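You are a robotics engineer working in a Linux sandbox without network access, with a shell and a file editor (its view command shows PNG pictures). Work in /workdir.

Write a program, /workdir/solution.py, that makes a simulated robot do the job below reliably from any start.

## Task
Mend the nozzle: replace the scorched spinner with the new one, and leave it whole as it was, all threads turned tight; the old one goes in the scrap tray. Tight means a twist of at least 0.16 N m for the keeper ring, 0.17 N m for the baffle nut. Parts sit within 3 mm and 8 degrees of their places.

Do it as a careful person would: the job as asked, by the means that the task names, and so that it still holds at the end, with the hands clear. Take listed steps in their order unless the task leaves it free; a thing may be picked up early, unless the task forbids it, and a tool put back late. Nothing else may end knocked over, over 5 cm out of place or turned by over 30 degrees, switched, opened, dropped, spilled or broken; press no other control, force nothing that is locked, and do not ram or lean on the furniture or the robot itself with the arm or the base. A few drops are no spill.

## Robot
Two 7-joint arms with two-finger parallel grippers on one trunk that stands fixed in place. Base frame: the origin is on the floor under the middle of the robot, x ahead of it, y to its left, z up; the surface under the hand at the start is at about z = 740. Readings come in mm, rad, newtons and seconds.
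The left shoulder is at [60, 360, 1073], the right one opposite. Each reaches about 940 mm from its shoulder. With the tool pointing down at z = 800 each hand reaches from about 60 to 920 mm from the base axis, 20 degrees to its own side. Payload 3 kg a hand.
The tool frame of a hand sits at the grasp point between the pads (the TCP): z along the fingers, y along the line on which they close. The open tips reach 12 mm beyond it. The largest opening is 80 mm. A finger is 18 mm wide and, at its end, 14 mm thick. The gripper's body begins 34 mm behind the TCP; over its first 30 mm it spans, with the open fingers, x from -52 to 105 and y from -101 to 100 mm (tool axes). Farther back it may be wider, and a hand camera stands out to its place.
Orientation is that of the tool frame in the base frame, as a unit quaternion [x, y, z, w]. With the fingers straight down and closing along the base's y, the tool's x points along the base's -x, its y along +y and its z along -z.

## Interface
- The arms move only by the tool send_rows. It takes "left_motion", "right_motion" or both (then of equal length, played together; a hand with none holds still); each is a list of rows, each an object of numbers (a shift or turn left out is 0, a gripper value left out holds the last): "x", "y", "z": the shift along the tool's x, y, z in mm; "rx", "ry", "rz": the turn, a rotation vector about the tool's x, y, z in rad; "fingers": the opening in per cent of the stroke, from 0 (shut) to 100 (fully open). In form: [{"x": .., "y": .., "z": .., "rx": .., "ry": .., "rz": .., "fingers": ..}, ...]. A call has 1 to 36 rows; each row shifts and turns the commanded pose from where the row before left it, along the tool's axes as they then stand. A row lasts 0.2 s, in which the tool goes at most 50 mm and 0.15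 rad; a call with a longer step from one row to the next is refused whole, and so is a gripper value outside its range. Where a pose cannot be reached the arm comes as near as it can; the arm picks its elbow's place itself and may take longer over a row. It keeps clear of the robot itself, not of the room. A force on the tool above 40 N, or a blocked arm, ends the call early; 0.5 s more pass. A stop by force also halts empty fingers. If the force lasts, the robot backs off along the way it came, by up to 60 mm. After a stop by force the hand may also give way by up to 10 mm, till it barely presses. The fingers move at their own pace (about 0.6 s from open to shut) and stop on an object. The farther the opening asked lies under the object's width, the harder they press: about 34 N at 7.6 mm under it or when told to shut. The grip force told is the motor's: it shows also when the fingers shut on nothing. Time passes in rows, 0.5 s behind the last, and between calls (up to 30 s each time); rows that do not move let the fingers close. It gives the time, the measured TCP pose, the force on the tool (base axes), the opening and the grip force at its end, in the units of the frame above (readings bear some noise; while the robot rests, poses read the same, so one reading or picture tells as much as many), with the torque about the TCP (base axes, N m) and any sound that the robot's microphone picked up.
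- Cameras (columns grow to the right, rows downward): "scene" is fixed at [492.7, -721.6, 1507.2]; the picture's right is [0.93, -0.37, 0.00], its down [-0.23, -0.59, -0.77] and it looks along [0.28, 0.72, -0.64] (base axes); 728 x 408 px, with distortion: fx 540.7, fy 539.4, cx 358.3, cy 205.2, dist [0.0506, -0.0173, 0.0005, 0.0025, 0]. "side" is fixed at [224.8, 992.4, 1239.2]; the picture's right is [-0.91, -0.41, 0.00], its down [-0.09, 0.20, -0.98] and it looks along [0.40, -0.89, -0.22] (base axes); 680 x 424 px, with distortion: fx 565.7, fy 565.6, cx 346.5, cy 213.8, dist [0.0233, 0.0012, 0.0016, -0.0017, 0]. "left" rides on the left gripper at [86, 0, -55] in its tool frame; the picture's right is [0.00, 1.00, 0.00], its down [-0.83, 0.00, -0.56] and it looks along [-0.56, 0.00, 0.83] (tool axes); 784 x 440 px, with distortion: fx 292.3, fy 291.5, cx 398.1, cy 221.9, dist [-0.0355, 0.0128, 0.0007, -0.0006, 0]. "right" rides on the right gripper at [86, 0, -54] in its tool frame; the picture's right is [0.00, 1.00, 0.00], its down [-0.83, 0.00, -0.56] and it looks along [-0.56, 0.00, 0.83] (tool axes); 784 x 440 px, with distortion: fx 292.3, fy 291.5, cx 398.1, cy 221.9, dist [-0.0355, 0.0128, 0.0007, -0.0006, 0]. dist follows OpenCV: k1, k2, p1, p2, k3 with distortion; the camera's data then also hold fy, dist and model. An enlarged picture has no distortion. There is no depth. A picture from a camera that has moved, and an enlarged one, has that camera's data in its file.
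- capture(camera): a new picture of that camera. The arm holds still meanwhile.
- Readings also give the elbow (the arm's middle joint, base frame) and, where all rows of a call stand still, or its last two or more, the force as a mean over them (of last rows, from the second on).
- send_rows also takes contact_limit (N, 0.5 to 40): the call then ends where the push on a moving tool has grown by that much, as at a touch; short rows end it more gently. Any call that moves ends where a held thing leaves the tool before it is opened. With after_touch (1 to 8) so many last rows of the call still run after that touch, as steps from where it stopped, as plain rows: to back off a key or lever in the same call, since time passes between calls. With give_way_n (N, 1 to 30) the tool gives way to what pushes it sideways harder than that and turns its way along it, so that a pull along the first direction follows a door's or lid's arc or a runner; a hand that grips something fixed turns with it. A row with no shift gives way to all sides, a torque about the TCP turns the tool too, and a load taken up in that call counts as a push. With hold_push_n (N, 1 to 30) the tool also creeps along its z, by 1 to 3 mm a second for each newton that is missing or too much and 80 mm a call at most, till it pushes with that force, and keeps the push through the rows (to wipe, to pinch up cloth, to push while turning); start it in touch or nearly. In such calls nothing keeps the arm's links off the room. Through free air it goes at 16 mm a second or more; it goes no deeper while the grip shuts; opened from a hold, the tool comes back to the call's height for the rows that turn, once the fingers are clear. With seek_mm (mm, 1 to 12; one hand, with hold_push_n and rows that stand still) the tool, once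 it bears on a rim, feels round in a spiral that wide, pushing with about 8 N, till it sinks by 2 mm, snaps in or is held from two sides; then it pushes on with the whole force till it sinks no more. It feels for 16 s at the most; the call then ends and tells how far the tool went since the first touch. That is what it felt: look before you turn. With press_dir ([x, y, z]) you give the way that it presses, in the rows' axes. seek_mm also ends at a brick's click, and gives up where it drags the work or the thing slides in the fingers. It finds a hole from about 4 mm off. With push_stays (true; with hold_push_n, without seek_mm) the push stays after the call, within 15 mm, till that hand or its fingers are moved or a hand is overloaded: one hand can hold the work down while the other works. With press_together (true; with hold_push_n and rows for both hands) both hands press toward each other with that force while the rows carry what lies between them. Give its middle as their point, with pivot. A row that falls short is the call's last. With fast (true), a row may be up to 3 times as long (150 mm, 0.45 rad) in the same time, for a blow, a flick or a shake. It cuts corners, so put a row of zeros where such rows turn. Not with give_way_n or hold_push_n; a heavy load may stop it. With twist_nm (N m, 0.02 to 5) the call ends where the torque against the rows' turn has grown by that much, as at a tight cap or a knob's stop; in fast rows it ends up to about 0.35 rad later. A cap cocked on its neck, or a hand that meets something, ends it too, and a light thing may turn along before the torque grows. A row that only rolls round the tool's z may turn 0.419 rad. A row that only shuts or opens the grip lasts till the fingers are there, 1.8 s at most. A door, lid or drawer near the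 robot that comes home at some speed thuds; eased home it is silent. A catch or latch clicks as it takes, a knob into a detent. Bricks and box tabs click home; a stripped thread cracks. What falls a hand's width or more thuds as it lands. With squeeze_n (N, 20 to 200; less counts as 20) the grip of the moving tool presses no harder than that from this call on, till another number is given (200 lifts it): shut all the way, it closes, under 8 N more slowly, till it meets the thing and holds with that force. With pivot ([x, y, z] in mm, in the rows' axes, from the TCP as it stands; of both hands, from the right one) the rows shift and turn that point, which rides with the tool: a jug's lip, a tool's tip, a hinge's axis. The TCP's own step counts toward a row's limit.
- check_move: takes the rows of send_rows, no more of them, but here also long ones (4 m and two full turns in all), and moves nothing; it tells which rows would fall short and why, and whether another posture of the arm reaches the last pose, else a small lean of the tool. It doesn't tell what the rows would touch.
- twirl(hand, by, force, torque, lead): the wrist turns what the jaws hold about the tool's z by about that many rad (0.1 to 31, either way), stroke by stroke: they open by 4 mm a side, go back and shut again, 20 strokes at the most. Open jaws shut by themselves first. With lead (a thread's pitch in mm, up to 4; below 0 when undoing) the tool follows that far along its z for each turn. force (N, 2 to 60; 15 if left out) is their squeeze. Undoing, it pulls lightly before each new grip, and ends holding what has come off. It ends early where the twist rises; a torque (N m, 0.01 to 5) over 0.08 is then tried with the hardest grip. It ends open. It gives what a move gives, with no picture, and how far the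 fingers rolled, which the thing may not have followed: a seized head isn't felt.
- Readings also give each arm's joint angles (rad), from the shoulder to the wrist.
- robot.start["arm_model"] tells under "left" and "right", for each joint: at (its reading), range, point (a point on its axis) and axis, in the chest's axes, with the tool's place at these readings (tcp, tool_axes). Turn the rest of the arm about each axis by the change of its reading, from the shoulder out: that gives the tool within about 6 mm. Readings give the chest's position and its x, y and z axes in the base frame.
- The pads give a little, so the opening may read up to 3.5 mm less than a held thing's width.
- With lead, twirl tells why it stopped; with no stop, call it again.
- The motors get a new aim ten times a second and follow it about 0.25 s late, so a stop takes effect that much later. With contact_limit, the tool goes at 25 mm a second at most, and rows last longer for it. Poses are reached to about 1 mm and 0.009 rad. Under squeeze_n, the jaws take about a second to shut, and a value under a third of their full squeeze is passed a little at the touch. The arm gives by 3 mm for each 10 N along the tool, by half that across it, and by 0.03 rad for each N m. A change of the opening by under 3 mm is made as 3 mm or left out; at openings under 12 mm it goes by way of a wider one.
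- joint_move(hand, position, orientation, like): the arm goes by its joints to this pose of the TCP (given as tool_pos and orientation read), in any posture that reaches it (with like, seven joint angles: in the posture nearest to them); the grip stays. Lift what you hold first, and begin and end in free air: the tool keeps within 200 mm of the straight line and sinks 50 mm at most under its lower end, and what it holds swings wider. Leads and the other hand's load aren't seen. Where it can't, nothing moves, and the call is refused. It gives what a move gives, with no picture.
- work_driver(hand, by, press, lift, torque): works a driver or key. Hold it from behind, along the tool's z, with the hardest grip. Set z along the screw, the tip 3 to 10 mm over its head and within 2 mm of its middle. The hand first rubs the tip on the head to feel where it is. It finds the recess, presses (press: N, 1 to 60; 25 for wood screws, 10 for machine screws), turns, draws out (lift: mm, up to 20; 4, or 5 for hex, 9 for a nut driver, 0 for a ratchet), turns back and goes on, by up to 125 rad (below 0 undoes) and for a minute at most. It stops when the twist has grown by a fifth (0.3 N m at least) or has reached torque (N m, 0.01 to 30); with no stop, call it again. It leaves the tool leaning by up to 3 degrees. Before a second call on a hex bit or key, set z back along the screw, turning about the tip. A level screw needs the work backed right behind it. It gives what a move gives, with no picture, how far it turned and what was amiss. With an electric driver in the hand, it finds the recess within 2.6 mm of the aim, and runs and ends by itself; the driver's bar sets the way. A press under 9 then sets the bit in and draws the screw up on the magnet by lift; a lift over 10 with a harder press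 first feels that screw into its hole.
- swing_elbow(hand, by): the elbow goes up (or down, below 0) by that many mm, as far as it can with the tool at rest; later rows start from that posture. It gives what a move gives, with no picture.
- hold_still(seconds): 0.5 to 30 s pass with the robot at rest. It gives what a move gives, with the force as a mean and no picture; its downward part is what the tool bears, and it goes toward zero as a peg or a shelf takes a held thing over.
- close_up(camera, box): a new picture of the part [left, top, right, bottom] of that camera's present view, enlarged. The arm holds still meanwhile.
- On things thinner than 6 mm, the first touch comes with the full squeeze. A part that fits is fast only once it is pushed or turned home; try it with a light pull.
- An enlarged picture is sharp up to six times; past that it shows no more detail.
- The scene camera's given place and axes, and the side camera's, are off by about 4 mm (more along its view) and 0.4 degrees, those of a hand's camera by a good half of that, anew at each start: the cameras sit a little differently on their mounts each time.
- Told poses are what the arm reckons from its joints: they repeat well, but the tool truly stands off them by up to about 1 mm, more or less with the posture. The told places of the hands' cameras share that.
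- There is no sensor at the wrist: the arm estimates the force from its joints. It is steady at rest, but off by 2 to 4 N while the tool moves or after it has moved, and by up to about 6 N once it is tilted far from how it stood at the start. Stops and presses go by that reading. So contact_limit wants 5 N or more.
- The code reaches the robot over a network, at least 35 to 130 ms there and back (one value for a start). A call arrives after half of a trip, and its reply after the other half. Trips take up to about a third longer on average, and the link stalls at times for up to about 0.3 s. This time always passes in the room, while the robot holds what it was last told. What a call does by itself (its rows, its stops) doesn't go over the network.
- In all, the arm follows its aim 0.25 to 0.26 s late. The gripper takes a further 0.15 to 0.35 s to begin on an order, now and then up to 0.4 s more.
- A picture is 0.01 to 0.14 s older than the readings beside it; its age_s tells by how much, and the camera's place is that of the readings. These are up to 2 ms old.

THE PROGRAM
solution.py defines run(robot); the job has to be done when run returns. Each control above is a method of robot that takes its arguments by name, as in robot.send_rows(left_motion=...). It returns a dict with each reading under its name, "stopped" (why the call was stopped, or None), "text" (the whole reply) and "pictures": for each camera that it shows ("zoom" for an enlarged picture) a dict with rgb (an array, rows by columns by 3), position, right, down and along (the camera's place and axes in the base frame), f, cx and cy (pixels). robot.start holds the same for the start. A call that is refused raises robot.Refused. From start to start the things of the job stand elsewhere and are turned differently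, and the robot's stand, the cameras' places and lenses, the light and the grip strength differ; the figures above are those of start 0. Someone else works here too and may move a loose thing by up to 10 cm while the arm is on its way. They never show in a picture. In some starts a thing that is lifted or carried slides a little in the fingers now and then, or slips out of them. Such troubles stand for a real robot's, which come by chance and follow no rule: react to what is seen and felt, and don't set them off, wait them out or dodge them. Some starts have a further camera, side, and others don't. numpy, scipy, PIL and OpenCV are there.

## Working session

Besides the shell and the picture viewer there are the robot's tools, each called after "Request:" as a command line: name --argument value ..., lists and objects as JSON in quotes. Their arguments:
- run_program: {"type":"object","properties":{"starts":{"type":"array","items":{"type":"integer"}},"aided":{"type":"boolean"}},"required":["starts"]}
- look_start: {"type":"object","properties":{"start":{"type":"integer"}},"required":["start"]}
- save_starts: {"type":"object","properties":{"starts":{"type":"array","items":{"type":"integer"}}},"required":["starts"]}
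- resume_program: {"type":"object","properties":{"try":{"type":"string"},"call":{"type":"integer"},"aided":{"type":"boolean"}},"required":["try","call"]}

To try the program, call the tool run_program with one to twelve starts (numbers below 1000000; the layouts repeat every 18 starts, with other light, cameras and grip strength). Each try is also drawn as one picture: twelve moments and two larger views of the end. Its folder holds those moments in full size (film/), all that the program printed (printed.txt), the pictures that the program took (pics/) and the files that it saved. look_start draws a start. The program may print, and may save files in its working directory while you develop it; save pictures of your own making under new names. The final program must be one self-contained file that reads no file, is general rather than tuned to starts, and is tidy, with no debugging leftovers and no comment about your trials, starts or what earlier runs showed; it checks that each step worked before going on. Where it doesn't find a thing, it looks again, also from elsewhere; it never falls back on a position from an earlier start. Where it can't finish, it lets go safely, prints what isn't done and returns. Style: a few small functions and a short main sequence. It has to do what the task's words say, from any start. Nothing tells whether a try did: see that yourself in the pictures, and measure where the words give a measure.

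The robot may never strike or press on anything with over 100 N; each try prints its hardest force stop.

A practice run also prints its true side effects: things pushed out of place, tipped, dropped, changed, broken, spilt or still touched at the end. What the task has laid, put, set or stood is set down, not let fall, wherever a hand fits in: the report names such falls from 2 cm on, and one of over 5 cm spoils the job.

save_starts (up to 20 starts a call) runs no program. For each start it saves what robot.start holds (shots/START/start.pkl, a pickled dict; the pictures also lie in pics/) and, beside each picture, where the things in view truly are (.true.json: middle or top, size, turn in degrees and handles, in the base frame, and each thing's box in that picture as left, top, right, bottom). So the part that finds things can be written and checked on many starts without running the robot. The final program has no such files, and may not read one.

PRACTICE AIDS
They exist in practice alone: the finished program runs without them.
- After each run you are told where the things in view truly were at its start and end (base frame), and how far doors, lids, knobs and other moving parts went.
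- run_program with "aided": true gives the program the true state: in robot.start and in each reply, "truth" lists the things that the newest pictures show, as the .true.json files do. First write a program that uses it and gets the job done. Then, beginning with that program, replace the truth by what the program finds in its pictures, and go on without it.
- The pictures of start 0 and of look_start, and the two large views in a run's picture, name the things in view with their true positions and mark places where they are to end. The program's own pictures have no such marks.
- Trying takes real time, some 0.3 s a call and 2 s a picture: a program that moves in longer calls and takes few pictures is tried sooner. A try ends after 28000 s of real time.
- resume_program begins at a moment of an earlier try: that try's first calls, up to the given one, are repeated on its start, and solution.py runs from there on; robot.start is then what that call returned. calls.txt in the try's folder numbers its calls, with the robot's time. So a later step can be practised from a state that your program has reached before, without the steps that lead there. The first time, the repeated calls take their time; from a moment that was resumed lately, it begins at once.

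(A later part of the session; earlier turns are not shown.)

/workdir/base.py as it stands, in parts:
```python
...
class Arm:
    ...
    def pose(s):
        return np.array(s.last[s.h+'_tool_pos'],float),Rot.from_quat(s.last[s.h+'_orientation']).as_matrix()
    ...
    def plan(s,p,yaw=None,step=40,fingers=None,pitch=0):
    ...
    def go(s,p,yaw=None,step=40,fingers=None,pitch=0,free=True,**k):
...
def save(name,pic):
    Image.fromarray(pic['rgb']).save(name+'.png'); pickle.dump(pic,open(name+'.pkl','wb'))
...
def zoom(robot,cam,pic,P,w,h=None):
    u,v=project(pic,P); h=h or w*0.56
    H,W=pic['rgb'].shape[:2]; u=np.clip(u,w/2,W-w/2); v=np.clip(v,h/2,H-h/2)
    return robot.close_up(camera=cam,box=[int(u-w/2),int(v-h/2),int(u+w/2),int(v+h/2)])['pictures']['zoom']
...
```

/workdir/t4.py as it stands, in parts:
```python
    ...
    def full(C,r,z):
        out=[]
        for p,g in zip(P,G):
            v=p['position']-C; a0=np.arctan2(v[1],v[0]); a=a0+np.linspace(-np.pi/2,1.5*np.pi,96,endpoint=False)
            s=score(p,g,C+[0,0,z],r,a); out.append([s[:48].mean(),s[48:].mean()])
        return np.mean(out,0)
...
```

```bash
cd /workdir && cat > v1.py <<'EOF'
import numpy as np, cv2, pickle, time
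np.set_printoptions(suppress=True,precision=2,linewidth=200)
UP=np.array([0,0,1.])
ALL,NEAR,FAR=(-180,180),(-75,75),(75,285)
EDGES={'new':[(14.1,9.1,ALL),(23.6,8.9,NEAR),(23.5,0.4,NEAR)],
 'keep':[(14.1,15.1,ALL),(14.1,15.1,ALL),(18.6,15.0,ALL),(18.6,0.4,NEAR)],
 'disc':[(17.4,7.7,ALL),(4.6,8.3,ALL),(17.5,0.4,NEAR)],
 'nut':[(3.4,12.2,ALL),(12.0,11.8,FAR),(12.0,0.4,NEAR)],
 'bump':[(29.3,53,FAR),(22.5,54,ALL),(19.8,50.2,FAR)]}
EDGES['old']=EDGES['new']
class View:
    def __init__(self,picture,shift=0):
        self.cam=picture; self.rgb=picture['rgb']; self.eye=np.asarray(picture['position'])+shift
        self.light=np.log(self.rgb.astype(np.float32)+15)
    def project(self,points):
        cam=self.cam; ray=points-self.eye
        depth=np.maximum(ray@cam['along'],1.0)
        x,y=ray@cam['right']/depth,ray@cam['down']/depth
        if 'dist' in cam:
            k1,k2,p1,p2,_=cam['dist']; r2=x*x+y*y; gain=1+k1*r2+k2*r2*r2
            x,y=x*gain+2*p1*x*y+p2*(r2+2*x*x),y*gain+p1*(r2+2*y*y)+2*p2*x*y
        return np.stack([cam['cx']+cam['f']*x,cam['cy']+cam.get('fy',cam['f'])*y],-1).astype(np.float32)
    def edges(self,blur):
        light=cv2.GaussianBlur(self.light,(0,0),max(0.8,0.5*blur))
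        gx,gy=cv2.Sobel(light,-1,1,0,scale=1/8),cv2.Sobel(light,-1,0,1,scale=1/8)
        size=np.sqrt((gx*gx+gy*gy).sum(2))+1e-6
        way=np.dstack([(gx*gx-gy*gy).sum(2),(2*gx*gy).sum(2)])
        around=cv2.GaussianBlur(size,(0,0),2+2*blur)
        return way/(size*(0.5*size+around+0.006/ max(1,0.5*blur)))[...,None]
    def match(self,edges,places,blur):
        to_eye=self.eye-places.mean(0); facing=np.arctan2(to_eye[1],to_eye[0])
        scale=self.cam['f']/np.linalg.norm(to_eye)
        field=self.edges(blur*scale); votes=[]
        for radius,height,(lo,hi) in edges:
            a=facing+np.radians(np.arange(lo,hi,10.)+5)
            ring=np.stack([radius*np.cos(a),radius*np.sin(a),height+0*a],-1)
            pixels=self.project(places[:,None]+ring)
            t=np.gradient(pixels,axis=1); tx,ty=t[...,0],t[...,1]
            seen=cv2.remap(field,pixels,None,cv2.INTER_LINEAR)
            votes.append((seen[...,0]*(ty*ty-tx*tx)-seen[...,1]*2*tx*ty)/(tx*tx+ty*ty+1e-9))
        return np.hstack(votes).mean(1)
def grid(centre,reach,step):
    axes=[np.arange(-int(r/step),int(r/step)+1)*step for r in reach]
    return centre+np.stack(np.meshgrid(*axes),-1).reshape(-1,3)
def fit(views,edges,guess,reach):
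    reach=np.array(reach,float); best=np.array(guess,float)
    for step in (1.0,0.4,0.15):
        places=grid(best,reach,step)
        score=np.mean([v.match(edges,places,step) for v in views],0)
        best=places[score.argmax()]; reach=np.minimum(reach,2.5*step)
    return best,score.max()
def load(n): return pickle.load(open(n+'.pkl','rb'))
def draw(v,edges,P,img=None):
    img=(255*(v.rgb/255.)**0.6).astype(np.uint8) if img is None else img
    to=v.eye-P; f=np.arctan2(to[1],to[0])
    for r,h,(lo,hi) in edges:
        a=f+np.radians(np.arange(lo,hi,5.)); 
        for u in v.project(P+np.stack([r*np.cos(a),r*np.sin(a),h+0*a],-1)): cv2.circle(img,(int(round(u[0]*8)),int(round(u[1]*8))),8,(0,255,0),-1,cv2.LINE_AA,3)
    return img
def sheet(tiles,name,cols=3,w=660):
    T=[cv2.resize(t,(w,int(w*.563))) for t in tiles]
    while len(T)%cols: T.append(T[0]*0)
    cv2.imwrite(name,np.vstack([np.hstack(T[i:i+cols]) for i in range(0,len(T),cols)])[...,::-1])
if __name__=='__main__':
    t=np.array([-0.36,-0.98,-0.41]); tiles=[]
    def V(n):
        p=load(n); return View(p,p['tool'][1]@t)
    for k,C in {'keep':[520,-191,740],'new':[686,-49,740],'old':[520,-291,740],'bump':[601,-331,740],'disc':[600,-150,740],'nut':[599,-230,740]}.items():
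        for i in range(3):
            v=V(f'runs/014_start0/{k}{i}z'); t0=time.time()
            print(k,i,*fit([v],EDGES[k],C,(12,12,0)),*fit([v],EDGES[k],C,(6,6,6)),round(time.time()-t0,2),[round(fit([v],EDGES[o],C,(12,12,0))[1],2) for o in EDGES])
        tiles.append(draw(v,EDGES[k],fit([v],EDGES[k],C,(12,12,0))[0]))
    for k,g in {'new':14,'keep':20,'disc':13,'nut':13.5}.items():
        v=V(f'runs/009_start0/{k}_hz'); C=v.cam['tool'][0]-g*UP
        P,s=fit([v],EDGES[k],C,(8,2,8)); print(k,'hand',P-C,s); tiles.append(draw(v,EDGES[k],P))
    for n,C in (('w3',[760,-190,937]),('w10',[760.1,-189.9,856])):
        v=V(f'runs/015_start0/{n}z'); P,s=fit([v],EDGES['bump'],C,(6,6,6)); print(n,P,s); tiles.append(draw(v,EDGES['bump'],P))
    sheet(tiles,'pics/a.png')
EOF
python3 v1.py
```

```text
keep 0 [ 520.6 -191.   740. ] 0.90961504 [ 520.7 -191.   739.9] 0.9128672 0.26 [np.float32(0.32), np.float32(0.91), np.float32(0.26), np.float32(0.36), np.float32(0.05), np.float32(0.32)]
keep 1 [ 520.4  -190.85  740.  ] 0.8614762 [ 520.4  -191.9   741.95] 0.9255675 0.25 [np.float32(0.35), np.float32(0.86), np.float32(0.27), np.float32(0.22), np.float32(0.06), np.float32(0.35)]
keep 2 [ 520.25 -190.75  740.  ] 0.90171266 [ 520.3  -190.85  740.15] 0.8985531 0.26 [np.float32(0.33), np.float32(0.9), np.float32(0.31), np.float32(0.27), np.float32(0.04), np.float32(0.33)]
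new 0 [686.65 -49.   740.  ] 1.0480819 [686.8 -49.  739.8] 1.0615362 0.24 [np.float32(1.05), np.float32(0.31), np.float32(0.25), np.float32(0.28), np.float32(0.05), np.float32(1.05)]
new 1 [686.25 -49.15 740.  ] 1.0274895 [686.25 -48.85 739.2 ] 1.04022 0.2 [np.float32(1.03), np.float32(0.49), np.float32(0.3), np.float32(0.38), np.float32(0.08), np.float32(1.03)]
new 2 [686.25 -49.25 740.  ] 1.0238484 [686.1  -49.25 739.45] 1.0333145 0.22 [np.float32(1.02), np.float32(0.48), np.float32(0.28), np.float32(0.36), np.float32(0.09), np.float32(1.02)]
old 0 [ 520.55 -290.6   740.  ] 0.7830369 [ 521.05 -290.6   739.2 ] 0.9266191 0.23 [np.float32(0.78), np.float32(0.29), np.float32(0.22), np.float32(0.32), np.float32(0.06), np.float32(0.78)]
old 1 [ 520.75 -290.6   740.  ] 0.9910572 [ 520.75 -290.35  739.55] 1.0255207 0.23 [np.float32(0.99), np.float32(0.33), np.float32(0.23), np.float32(0.26), np.float32(0.04), np.float32(0.99)]
old 2 [ 520.6 -290.4  740. ] 0.9272524 [ 520.25 -290.4   739.35] 0.9671973 0.23 [np.float32(0.93), np.float32(0.33), np.float32(0.26), np.float32(0.29), np.float32(0.05), np.float32(0.93)]
bump 0 [ 601.85 -330.6   740.  ] 0.60405874 [ 600.85 -330.6   740.6 ] 0.6776367 0.2 [np.float32(0.15), np.float32(0.16), np.float32(0.16), np.float32(0.19), np.float32(0.6), np.float32(0.15)]
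bump 1 [ 601.35 -329.85  740.  ] 0.66420877 [ 601.6  -331.2   741.05] 0.781454 0.21 [np.float32(0.13), np.float32(0.12), np.float32(0.15), np.float32(0.26), np.float32(0.66), np.float32(0.13)]
bump 2 [ 601.15 -330.4   740.  ] 0.58796406 [ 602.4  -330.25  740.85] 0.6835985 0.2 [np.float32(0.13), np.float32(0.13), np.float32(0.14), np.float32(0.16), np.float32(0.59), np.float32(0.13)]
disc 0 [ 600.6 -150.   740. ] 0.86567396 [ 599.85 -150.    740.75] 0.9332467 0.24 [np.float32(0.25), np.float32(0.25), np.float32(0.87), np.float32(0.55), np.float32(0.03), np.float32(0.25)]
disc 1 [ 600.4  -149.85  740.  ] 0.95384175 [ 600.4  -149.65  739.6 ] 0.97408164 0.25 [np.float32(0.31), np.float32(0.31), np.float32(0.95), np.float32(0.37), np.float32(0.05), np.float32(0.31)]
disc 2 [ 600.4  -149.85  740.  ] 0.80664 [ 600.2  -149.85  739.8 ] 0.8272476 0.23 [np.float32(0.28), np.float32(0.3), np.float32(0.81), np.float32(0.48), np.float32(0.05), np.float32(0.28)]
nut 0 [ 599.6  -230.25  740.  ] 0.79649884 [ 599.75 -230.25  739.7 ] 0.79867256 0.25 [np.float32(0.24), np.float32(0.2), np.float32(0.2), np.float32(0.8), np.float32(0.04), np.float32(0.24)]
nut 1 [ 599.75 -230.4   740.  ] 0.8220632 [ 599.75 -231.05  741.1 ] 0.8339318 0.24 [np.float32(0.17), np.float32(0.23), np.float32(0.19), np.float32(0.82), np.float32(0.04), np.float32(0.17)]
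nut 2 [ 599.75 -230.25  740.  ] 0.81837845 [ 599.75 -230.25  739.9 ] 0.83702785 0.23 [np.float32(0.18), np.float32(0.18), np.float32(0.18), np.float32(0.82), np.float32(0.05), np.float32(0.18)]
new hand [-0.3   0.    0.75] 0.6414932
keep hand [ 0.65 -0.75  0.5 ] 0.76705754
disc hand [ 1.5  -0.15 -0.05] 0.70907056
nut hand [ 2.3 -0.6 -2.7] 0.63782215
w3 [ 756.95 -186.4   940.6 ] 0.3515657
w10 [ 759.8  -189.9   856.85] 0.6197938
```

View /workdir/pics/a.png

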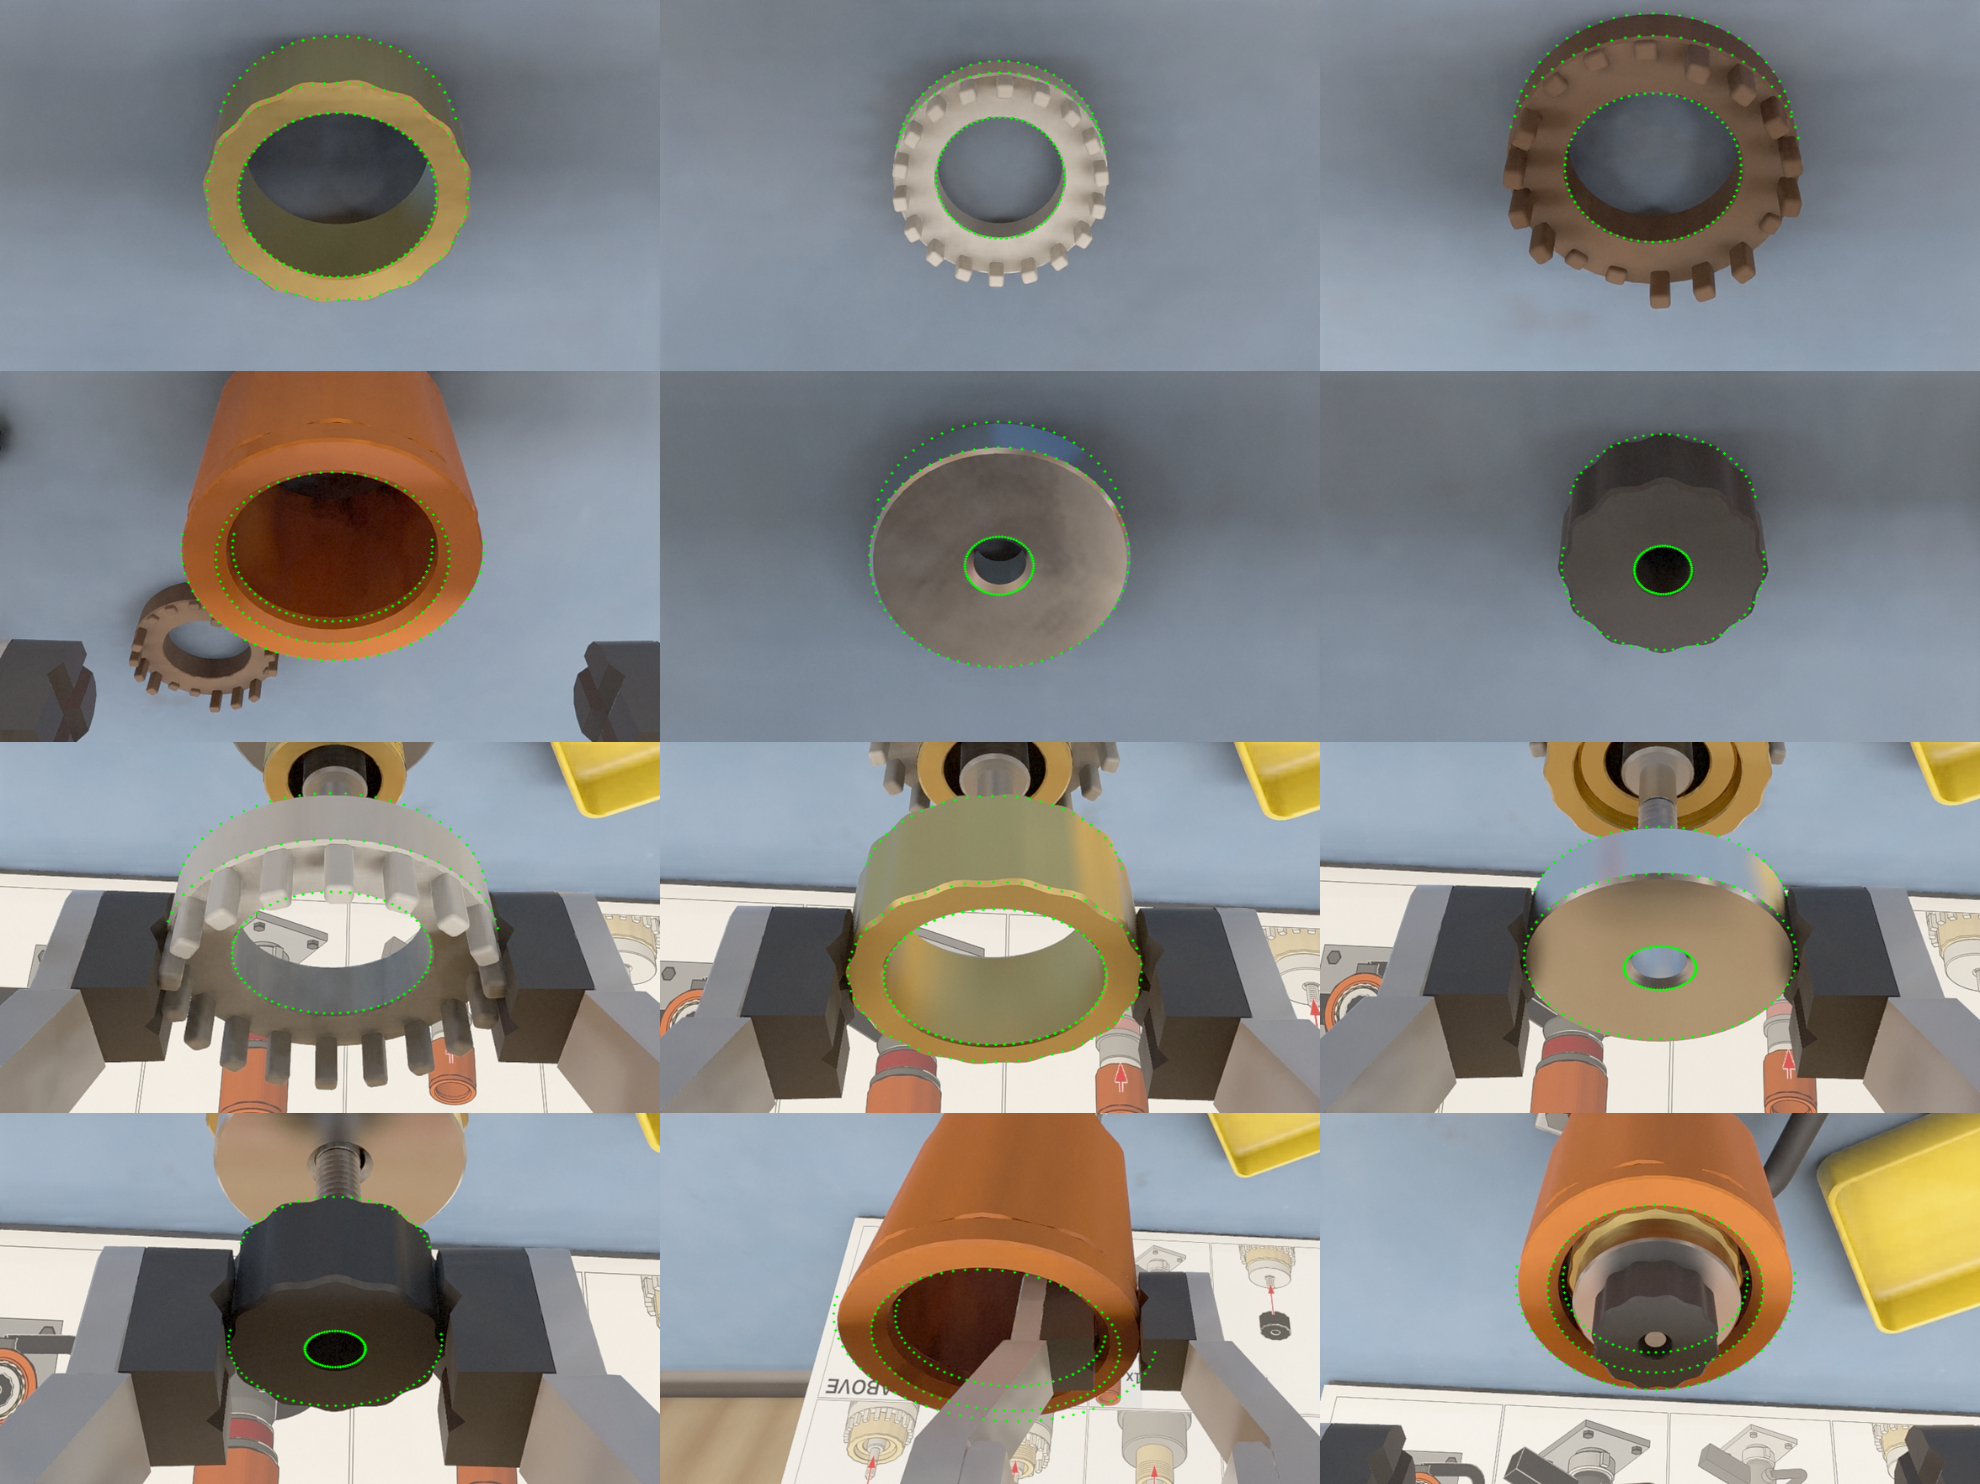

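```bash
cd /workdir && cat > t6.py <<'EOF'
from v1 import *
import functools
from scipy.ndimage import maximum_filter
t=np.array([-0.36,-0.98,-0.41])
def V(n):
    p=load(n); v=View(p,p['tool'][1]@t); v.edges=functools.lru_cache(None)(lambda b,e=v.edges:e(b)); 
    E=v.edges; v.edges=lambda b:E(round(b,1)); return v
sets={'bump':([f'014_start0/bump{i}z' for i in range(3)]+['015_start0/w0z','009_start0/bump_tz'],[601.2,-330.6,740],(18,31),(-1,57)),
 'keep':([f'014_start0/keep{i}z' for i in range(3)],[520.4,-190.85,740],(12,21),(-1,17)),
 'new':([f'014_start0/new{i}z' for i in range(3)],[686.4,-49.1,740],(12,25),(-1,17)),
 'old':([f'014_start0/old{i}z' for i in range(3)],[520.6,-290.55,740],(12,25),(-1,17)),
 'disc':([f'014_start0/disc{i}z' for i in range(3)],[600.45,-149.9,740],(2,19),(-1,10)),
 'nut':([f'014_start0/nut{i}z' for i in range(3)],[599.7,-230.3,740],(2,14),(-1,14))}
for k,(names,C,rr,hh) in sets.items():
    vs=[V('runs/'+n) for n in names]; C=np.array(C)
    rs=np.arange(*rr,0.1); hs=np.arange(*hh,0.1)
    for side,arc in (('near',(-75,75)),('far',(105,255)),('all',ALL)):
        M=np.array([np.mean([v.match([(r,0,arc)],C+hs[:,None]*UP,0.2) for v in vs],0) for r in rs])
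        pk=(M==maximum_filter(M,7))&(M>0.55)
        print(k,side,sorted([(round(M[i,j].item(),2),round(rs[i].item(),1),round(hs[j].item(),1)) for i,j in zip(*np.nonzero(pk))])[::-1][:8])
EOF
python3 t6.py
```

```text
bump near [(0.73, 28.7, 53.8), (0.7, 20.5, 52.3), (0.63, 22.6, 55.0)]
bump far [(0.73, 28.8, 53.9), (0.6, 21.0, 52.0), (0.6, 20.4, 52.6), (0.57, 20.9, 48.8), (0.55, 22.7, 54.3), (0.55, 19.3, 53.8)]
bump all [(0.73, 28.7, 53.9), (0.64, 20.6, 52.4)]
keep near [(1.14, 14.3, 15.7), (0.74, 18.7, 14.8), (0.72, 18.7, 0.4), (0.7, 19.1, 1.3), (0.59, 19.8, 2.6), (0.57, 18.9, 16.7), (0.55, 20.4, 3.9)]
keep far [(1.11, 13.9, 1.6), (1.07, 14.1, 15.2), (0.97, 18.6, 15.4), (0.9, 13.5, 16.4)]
keep all [(1.05, 14.1, 15.3), (0.79, 18.8, 15.1)]
new near [(1.17, 14.2, 9.4), (1.05, 23.5, 1.1), (1.01, 23.6, 9.2), (0.95, 23.3, 0.1), (0.74, 23.9, 10.6), (0.56, 12.7, 4.2)]
new far [(1.13, 14.0, 9.3), (1.1, 14.0, 1.6), (0.7, 15.3, 6.1)]
new all [(1.14, 14.1, 9.2), (0.64, 23.5, 9.0), (0.64, 14.0, 1.6), (0.55, 23.1, 16.2)]
old near [(1.1, 23.4, 0.5), (0.97, 14.1, 8.7), (0.91, 23.5, 8.7)]
old far [(1.08, 14.4, 8.4), (0.98, 14.4, 0.7), (0.56, 12.5, 3.8)]
old all [(0.96, 14.1, 8.8), (0.63, 23.4, 8.5), (0.57, 23.4, 0.5)]
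disc near [(1.13, 4.6, 8.5), (1.02, 17.5, 7.9), (0.91, 17.5, 1.0), (0.87, 16.9, 8.3), (0.59, 18.3, 2.0)]
disc far [(1.22, 17.0, 8.4), (1.14, 3.5, 7.4), (0.97, 4.6, 8.4), (0.7, 3.3, 1.8)]
disc all [(1.02, 17.0, 8.4), (0.98, 17.4, 7.8), (0.97, 4.6, 8.4), (0.84, 3.6, 7.2)]
nut near [(1.27, 3.4, 12.1), (0.66, 11.9, -0.2), (0.62, 12.6, 1.5), (0.56, 11.7, 11.6)]
nut far [(1.11, 3.4, 12.0), (0.71, 12.0, 11.9)]
nut all [(1.12, 3.4, 12.0), (0.6, 12.3, 11.8), (0.57, 11.8, 12.3)]
```

```bash
cd /workdir && cat > t7.py <<'EOF'
import numpy as np, json
from scipy.spatial.transform import Rotation as Rot
UP=np.array([0,0,1.])
def turn(yaw,lean=0): return Rot.from_euler('ZY',[yaw,np.pi+lean]).as_matrix()
NOZ=[(0,0,h,30) for h in range(10,170,15)]+[(u,0,64-u*.17,18) for u in range(30,86,9)]+[(u,v,50,9) for u in range(-54,1,9) for v in (-32,32)]+[(-54,v,48,8) for v in range(-24,25,12)]+[(u,v,0,12) for u in (-30,0,30) for v in (-40,40)]
NOZ=np.array(NOZ,float)
def clear(tcp,R,op,balls,boxes):
    B=np.array(boxes+[((-9,-op/2-15,-34),(9,op/2+15,12)),((-9,-op/2-35,-34),(9,op/2+35,-14))],float)
    c=np.vstack([balls-[0,0,l,0] for l in range(0,180,12)]); loc=(c[:,:3]-tcp)@R
    d=np.linalg.norm(np.maximum(0,np.maximum(B[:,None,0]-loc,loc-B[:,None,1])),axis=2)-c[:,3]
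    return d.min()
BOX=[((-52,-101,-200),(105,101,-34))]
CROSS=[((-32,-101,-200),(32,101,-34)),((-54,-25,-200),(108,25,-36))]
print(turn(0,0.3))
for i in range(18):
    T={}
    for cam in ('scene','right','left'):
        T.update({t['name']:t for t in json.load(open(f'shots/{i}/pics/000_{cam}.true.json'))['things']})
    N=np.array(T['baffle nut']['centre'])*[1,1,0]+740*UP; S=np.array(T['spinner']['centre'])*[1,1,0]+754*UP
    balls=np.c_[N+Rot.from_euler('z',-110,degrees=True).apply(NOZ[:,:3]),NOZ[:,3]]
    c=np.array(T['scrap']['top']); rim=[(x,y,20) for x in range(-65,66,13) for y in (-50,50)]+[(x,y,20) for x in (-65,65) for y in range(-50,51,10)]
    balls=np.vstack([balls,np.c_[c+Rot.from_euler('z',T['scrap']['yaw'],degrees=True).apply(rim),np.full(len(rim),6)]])
    out=[]
    for boxes in (BOX,CROSS):
        o=[]
        for lean in (0,-0.3,0.3,0.6):
            ys=np.arange(-1.4,4.0,0.1); v=[clear(S,turn(y,lean),62,balls,boxes) for y in ys]; o.append('%4.0f@%4.1f'%(max(v),ys[np.argmax(v)]))
        out.append(' '.join(o))
    print(i,(S-N)[:2],np.linalg.norm(S[:2]-[60,-360]).round(),' | '.join(out))
EOF
python3 t7.py
```

```text
[[-0.95533649  0.         -0.29552021]
 [ 0.          1.          0.        ]
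 [ 0.29552021  0.         -0.95533649]]
0 [-74. 141.] 699.0   18@-0.5   33@-0.3   19@ 2.5   30@ 2.6 |   29@-0.2   42@-0.2   36@ 3.0   43@ 3.0
1 [ -42. -115.] 594.0  -18@-0.7   -7@ 1.2  -11@ 3.9    3@ 3.9 |  -18@ 3.8   -5@ 1.2   -6@ 3.9    3@ 3.9
2 [ -7. 112.] 680.0   -9@-1.4    5@-1.3   -8@ 1.6   11@ 1.9 |   -6@-1.0    7@-1.4    6@ 2.3   17@ 1.0
3 [-109.  152.] 698.0   25@ 0.0   43@ 0.0   33@ 2.8   42@ 2.9 |   35@ 0.0   51@ 0.0   50@ 3.1   58@ 3.3
4 [ 52. 118.] 734.0   -5@ 3.9   -5@ 3.3    5@ 1.4   -6@ 0.4 |    8@ 3.9    4@ 3.6    6@ 0.5   -4@ 0.1
5 [ 33. 102.] 755.0   -9@-1.4   -0@ 3.9  -13@ 1.3   10@ 1.3 |   -9@-1.4    4@-1.4    1@ 0.7    9@ 0.7
6 [-213.  103.] 613.0   84@ 0.0  100@ 0.0   71@ 0.0   99@ 3.1 |   82@ 0.0  100@ 0.0   78@ 3.9  101@ 3.1
7 [-66. -72.] 664.0  -18@ 0.0   -8@ 0.2  -23@ 3.9   -4@ 3.7 |  -18@-1.4   -6@ 0.2   -6@ 3.4    4@ 3.3
8 [-187.  118.] 639.0  100@-0.1  117@-0.1   77@-0.3  107@ 2.9 |  117@-0.2  130@-0.2   95@ 3.5  118@ 2.8
9 [-93.  87.] 568.0   24@-0.4   38@-0.4    7@ 2.4   30@ 2.4 |   22@-0.4   37@-0.4   18@ 3.3   37@ 3.2
10 [-112.    7.] 538.0   20@-0.1   34@-0.1   -8@ 3.1   15@ 3.1 |   19@ 0.0   34@ 0.0    9@ 2.4   19@ 2.4
11 [  14. -128.] 728.0   -5@ 2.3   10@ 2.3    0@-1.1   22@-1.1 |   -4@ 1.5   10@ 2.3    3@-1.0   25@-0.9
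12 [-143.  123.] 636.0   83@-0.4   97@-0.4   55@-0.7   84@ 2.7 |   82@-0.4   96@-0.4   64@ 1.9   86@ 2.0
13 [-89. 221.] 709.0   31@-0.2   49@-0.2   42@ 3.0   60@ 2.9 |   31@-0.2   50@-0.2   44@ 2.9   60@ 2.9
14 [-84.  97.] 675.0   19@-0.5   34@-0.5    8@ 2.3   31@ 2.3 |   17@-0.5   33@-0.5   18@ 3.2   35@ 3.0
15 [-209.   60.] 454.0  121@-0.3  137@-0.3   90@ 2.9  120@ 2.9 |  120@-0.3  136@-0.3  100@ 2.2  119@ 3.5
16 [-81. -86.] 598.0  -17@ 0.1   -0@ 0.1   -5@ 3.8   14@ 3.7 |  -12@ 0.9    1@ 0.1   -1@ 3.4   18@ 3.3
17 [-63. 121.] 775.0   17@-0.9   27@-0.6   12@ 2.2   25@ 2.5 |   15@-0.9   27@-0.6   21@ 1.4   38@ 2.8
```

```bash
cd /workdir && cat > e11.py <<'EOF'

def run(robot):
    a=Arm(robot,'right'); b=Arm(robot,'left')
    b.go([560,330,1100],0)
    a.go([560,-120,1000],0,fingers=80)
    b.go([560,300,960],-1.571,pitch=-0.9)
    for k,y in enumerate([0,1.571,3.14,-1.571]):
        a.go([560,-120,1000],y)
        pic=robot.capture(camera='left')['pictures']['left']
        z=zoom(robot,'left',pic,a.cp+[0,0,90],420); z['tool']=a.pose(); save('h%d'%k,z)
    q=a.plan([1000,-120,1000],0,step=50)
    r=robot.check_move(right_motion=[{'x':0,'y':-100,'z':50}]); print(r)
    r=robot.check_move(right_motion=[{'x':0,'y':100,'z':50},{'x':0,'y':600,'z':50}]); print(r)
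    r=robot.check_move(right_motion=[{'x':0,'y':-600,'z':50}]); print(r)
    r=robot.check_move(right_motion=[{'rz':1.0}]); print(r)
EOF
cat base.py e11.py > solution.py
```

```text
(no output)
```

Request:
run_program --starts '[0]' --aided true

```text
start 0: the program ran to its end; ended at 26 s after 19 calls; force stops 0; side effects: none; picture: runs/016_start0/film.png
truly, at the start (base frame, mm): spinner middle [686.0, -49.0, 748.0], turned -42.0 degrees; baffle disc middle [760.0, -190.0, 909.0], turned -20.0 degrees; keeper ring middle [760.0, -190.0, 897.0], turned -20.0 degrees; baffle nut middle [760.0, -190.0, 919.0], turned -20.0 degrees; rubber bumper middle [760.0, -190.0, 883.0], turned -20.0 degrees; scrap top [828.0, -35.0, 744.0], turned 116.0 degrees
truly, at the end (base frame, mm): spinner middle [686.0, -49.0, 748.0], turned -42.0 degrees; baffle disc middle [760.0, -190.0, 909.0], turned -20.0 degrees; keeper ring middle [760.0, -190.0, 897.0], turned -20.0 degrees; baffle nut middle [760.0, -190.0, 919.0], turned -20.0 degrees; rubber bumper middle [760.0, -190.0, 883.0], turned -20.0 degrees; scrap top [828.0, -35.0, 744.0], turned 116.0 degrees; scrap tray middle [828.0, -35.0, 755.0], turned 116.0 degrees
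of the arm reaches the last pose)', 'right hand would fall short': 'row 1 (row 1: joint 2, 4, 7 at its end (1 is at the shoulder); short by 141.0 mm and 0.0 rad; another posture of the arm reaches the last pose)', 'truth': [{'name': 'spinner', 'centre': [686.0, -49.0, 748.0], 'size': [47.0, 47.0, 16.0], 'yaw': -42.0, 'tilt': 0, 'foot_top_z': [740.0, 756.0]}, {'name': 'baffle disc', 'centre': [760.0, -190.0, 909.0], 'size': [35.0, 35.0, 8.0], 'yaw': -20.0, 'tilt': 0, 'foot_top_z': [905.0, 913.0]}, {'name': 'keeper ring', 'centre': [760.0, -190.0, 897.0], 'size': [38.0, 38.0, 15.0], 'yaw': -20.0, 'tilt': 0, 'foot_top_z': [889.0, 905.0]}, {'name': 'baffle nut', 'centre': [760.0, -190.0, 919.0], 'size': [25.0, 25.0, 12.0], 'yaw': -20.0, 'tilt': 0, 'foot_top_z': [913.0, 925.0]}, {'name': 'rubber bumper', 'centre': [760.0, -190.0, 883.0], 'size': [59.0, 59.0, 54.0], 'yaw': -20.0, 'tilt': 0, 'foot_top_z': [856.0, 910.0]}, {'name': 'scrap', 'top': [828.0, -35.0, 744.0], 'size': [124.0, 94.0], 'yaw': 116.0}, {'name': 'scrap tray', 'centre': [828.0, -35.0, 755.0], 'size': [130.0, 100.0, 30.0], 'yaw': 116.0, 'tilt': 0, 'foot_top_z': [740.0, 770.0]}], 'pictures': {}}
{'stopped': None, 'text': 'right hand would fall short: row 1 (row 1: joint 7 at its end (1 is at the shoulder); short by 0.0 mm and 0.14 rad; another posture of the arm reaches the last pose)', 'right hand would fall short': 'row 1 (row 1: joint 7 at its end (1 is at the shoulder); short by 0.0 mm and 0.14 rad; another posture of the arm reaches the last pose)', 'truth': [{'name': 'spinner', 'centre': [686.0, -49.0, 748.0], 'size': [47.0, 47.0, 16.0], 'yaw': -42.0, 'tilt': 0, 'foot_top_z': [740.0, 756.0]}, {'name': 'baffle disc', 'centre': [760.0, -190.0, 909.0], 'size': [35.0, 35.0, 8.0], 'yaw': -20.0, 'tilt': 0, 'foot_top_z':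 [905.0, 913.0]}, {'name': 'keeper ring', 'centre': [760.0, -190.0, 897.0], 'size': [38.0, 38.0, 15.0], 'yaw': -20.0, 'tilt': 0, 'foot_top_z': [889.0, 905.0]}, {'name': 'baffle nut', 'centre': [760.0, -190.0, 919.0], 'size': [25.0, 25.0, 12.0], 'yaw': -20.0, 'tilt': 0, 'foot_top_z': [913.0, 925.0]}, {'name': 'rubber bumper', 'centre': [760.0, -190.0, 883.0], 'size': [59.0, 59.0, 54.0], 'yaw': -20.0, 'tilt': 0, 'foot_top_z': [856.0, 910.0]}, {'name': 'scrap', 'top': [828.0, -35.0, 744.0], 'size': [124.0, 94.0], 'yaw': 116.0}, {'name': 'scrap tray', 'centre': [828.0, -35.0, 755.0], 'size': [130.0, 100.0, 30.0], 'yaw': 116.0, 'tilt': 0, 'foot_top_z': [740.0, 770.0]}], 'pictures': {}}
```

```bash
cd /workdir && grep -o "^{'stopped[^}]*'truth'" runs/016_start0/printed.txt | cut -c1-420; cat > t8.py <<'EOF'
from v1 import *
tiles=[]
for k in range(4):
    p=load('runs/016_start0/h%d'%k); v=View(p); T,R=p['tool']
    ax=0 if k%2==0 else 1
    s,h=np.meshgrid(np.arange(-130,130,0.5),np.arange(-260,30,0.5))
    im=cv2.remap(v.rgb,v.project(T+s[...,None]*R[:,ax]+h[...,None]*R[:,2]),None,cv2.INTER_LINEAR); im=(255*(im/255.)**0.6).astype(np.uint8)
    for q in range(-120,130,40): cv2.line(im,((q+130)*2,0),((q+130)*2,580),(255,0,0) if q==0 else (0,255,0),1)
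    for q in range(-240,30,40): cv2.line(im,(0,(q+260)*2),(520,(q+260)*2),(255,0,0) if q==0 else (0,255,0),1)
    tiles.append(im)
cv2.imwrite('pics/a.png',np.hstack(tiles)[...,::-1])
EOF
python3 t8.py
```

```text
{'stopped': None, 'text': 'every row is in reach', 'every row is in reach': '', 'truth'
{'stopped': None, 'text': 'right hand would fall short: row 2 (row 2: the arm is stretched; short by 433.0 mm and 0.0 rad; no clear posture reaches the last pose from here)', 'right hand would fall short': 'row 2 (row 2: the arm is stretched; short by 433.0 mm and 0.0 rad; no clear posture reaches the last pose from here)', 'truth'
{'stopped': None, 'text': 'right hand would fall short: row 1 (row 1: joint 2, 4, 7 at its end (1 is at the shoulder); short by 141.0 mm and 0.0 rad; another posture of the arm reaches the last pose)', 'right hand would fall short': 'row 1 (row 1: joint 2, 4, 7 at its end (1 is at the shoulder); short by 141.0 mm and 0.0 rad; another posture of the arm reaches the last pose)', 'truth'
{'stopped': None, 'text': 'right hand would fall short: row 1 (row 1: joint 7 at its end (1 is at the shoulder); short by 0.0 mm and 0.14 rad; another posture of the arm reaches the last pose)', 'right hand would fall short': 'row 1 (row 1: joint 7 at its end (1 is at the shoulder); short by 0.0 mm and 0.14 rad; another posture of the arm reaches the last pose)', 'truth'
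```

View /workdir/pics/a.png

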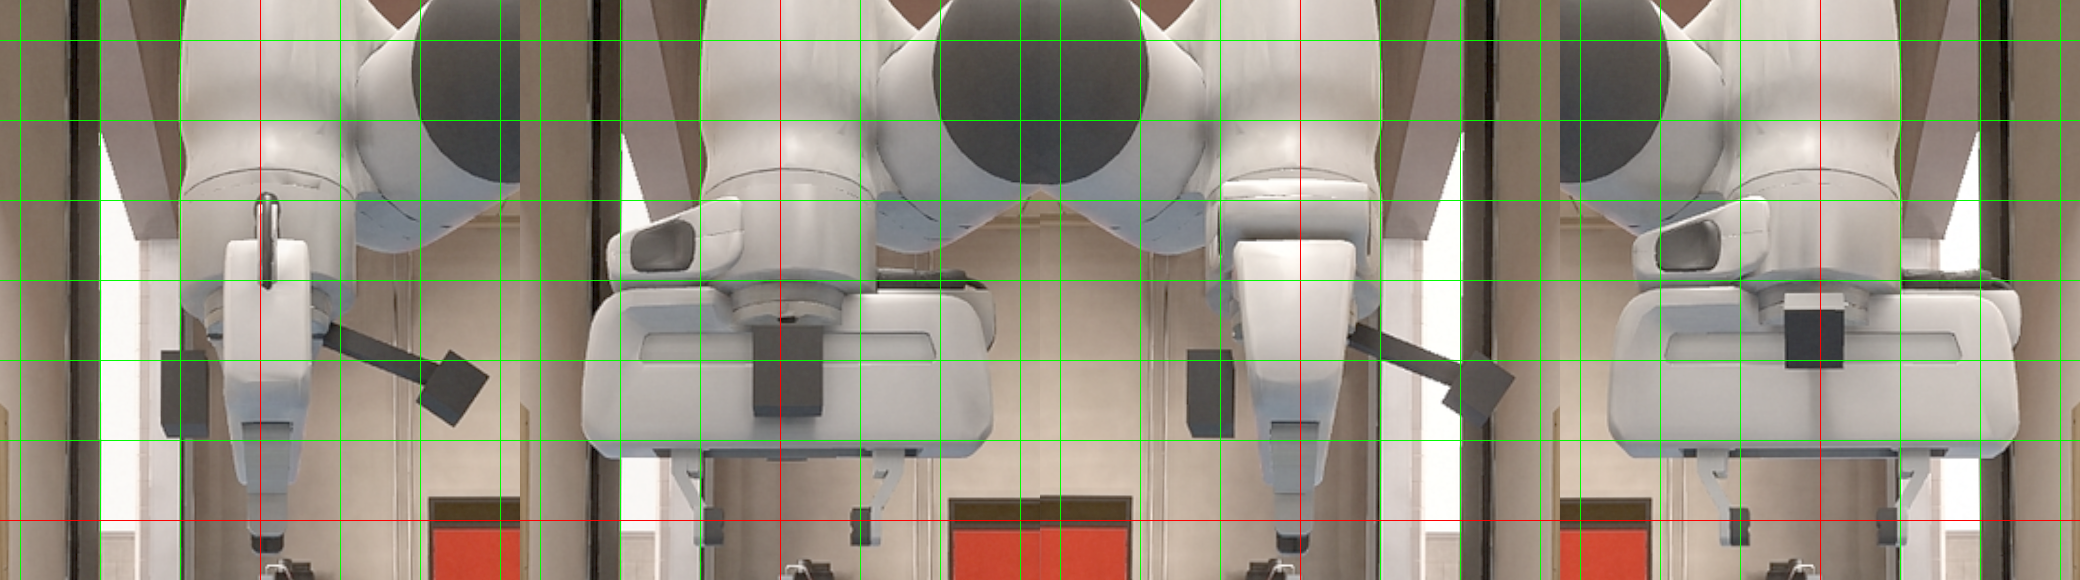

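```bash
cd /workdir && python3 - <<'EOF'
s=open('t7.py').read()
s=s.replace("CROSS=[((-32,-101,-200),(32,101,-34)),((-54,-25,-200),(108,25,-36))]","CROSS=[((-22,-102,-70),(22,102,-32)),((-32,-102,-150),(32,102,-70)),((-53,-18,-100),(0,18,-40)),((0,-18,-100),(112,18,-45)),((-46,-46,-260),(46,46,-100))]")
s=s.replace("def clear(tcp,R,op,balls,boxes):","def clear(tcp,R,op,balls,boxes,ax):").replace("c=np.vstack([balls-[0,0,l,0] for l in range(0,180,12)])","d=np.r_[-R[:,2] if ax else UP,0]; c=np.vstack([balls-l*d for l in range(0,180,12)])")
s=s.replace("for boxes in (BOX,CROSS):","for boxes,ax in ((CROSS,0),(CROSS,1)):").replace("balls,boxes) for y","balls,boxes,ax) for y").replace("for lean in (0,-0.3,0.3,0.6):","for lean in (0,-0.35,0.35,0.7):").replace("op/2-35","op/2-26").replace("op/2+35","op/2+26").replace("754*UP","756*UP")
open('t7.py','w').write(s)
EOF
python3 t7.py
```

```text
[[-0.95533649  0.         -0.29552021]
 [ 0.          1.          0.        ]
 [ 0.29552021  0.         -0.95533649]]
0 [-74. 141.] 699.0   37@-0.2   42@-0.1   44@ 3.0   46@ 3.1 |   37@-0.2   44@-0.2   46@ 3.0   48@ 3.1
1 [ -42. -115.] 594.0   -7@-1.4    3@ 1.2    5@ 3.9    2@ 3.9 |   -7@-1.4    3@ 1.2    7@ 3.9   21@ 3.9
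2 [ -7. 112.] 680.0    2@-0.9   16@-1.0   14@ 2.3   24@ 1.2 |    2@-0.9   18@-0.9   16@ 2.3   26@ 1.1
3 [-109.  152.] 698.0   44@ 0.0   57@ 0.1   56@ 3.3   58@ 3.4 |   44@ 0.0   59@ 0.1   57@ 3.2   59@ 3.3
4 [ 52. 118.] 734.0   14@ 3.8    9@ 3.6    9@ 0.6   -2@ 0.0 |   14@ 3.8    9@ 3.6    9@ 0.6   -2@ 0.0
5 [ 33. 102.] 755.0    0@-1.4   13@ 3.9    9@ 0.7   19@ 1.1 |    0@-1.4   13@ 3.9    9@ 0.7   22@ 0.7
6 [-213.  103.] 613.0   86@ 0.6  107@ 0.0   90@ 3.8  118@ 3.1 |   86@ 0.6  107@ 0.0   90@ 3.8  118@ 3.1
7 [-66. -72.] 664.0  -10@ 3.0    3@ 0.1    6@ 3.3    4@ 3.2 |  -10@ 3.0    3@ 0.1    6@ 3.3   11@ 3.5
8 [-187.  118.] 639.0  120@-0.2  138@-0.2  105@ 3.4  134@ 3.1 |  120@-0.2  138@-0.2  105@ 3.4  134@ 3.1
9 [-93.  87.] 568.0   26@-1.1   44@-0.4   33@ 3.2   43@ 3.0 |   26@-1.1   44@-0.4   33@ 3.2   43@ 3.0
10 [-112.    7.] 538.0   22@-0.5   41@-0.1   19@ 2.4   27@ 2.5 |   22@-0.5   41@-0.1   19@ 2.4   28@ 2.5
11 [  14. -128.] 728.0    6@ 1.5   18@ 2.3   18@-0.9   32@-0.9 |    6@ 1.5   18@ 1.5   18@-0.9   41@-1.0
12 [-143.  123.] 636.0   83@-0.4  102@-0.4   76@ 1.9  102@ 2.4 |   83@-0.4  102@-0.4   76@ 1.9  102@ 2.4
13 [-89. 221.] 709.0   38@ 0.5   59@-0.2   59@ 2.9   59@ 2.9 |   38@ 0.5   59@-0.2   59@ 2.9   60@ 2.9
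14 [-84.  97.] 675.0   23@-1.2   40@-0.5   32@ 3.1   43@ 2.9 |   23@-1.2   40@-0.5   32@ 3.1   43@ 2.9
15 [-209.   60.] 454.0  123@-0.3  142@-0.3  111@ 2.2  131@ 2.9 |  123@-0.3  142@-0.3  111@ 2.2  131@ 2.9
16 [-81. -86.] 598.0   -5@ 0.9   10@ 0.1   13@ 3.3   20@ 3.3 |   -5@ 0.9   10@ 0.9   13@ 3.3   30@ 3.5
17 [-63. 121.] 775.0   23@-0.2   35@-0.3   35@ 2.9   38@ 2.8 |   23@-0.2   35@-0.3   35@ 2.9   38@ 2.8
```

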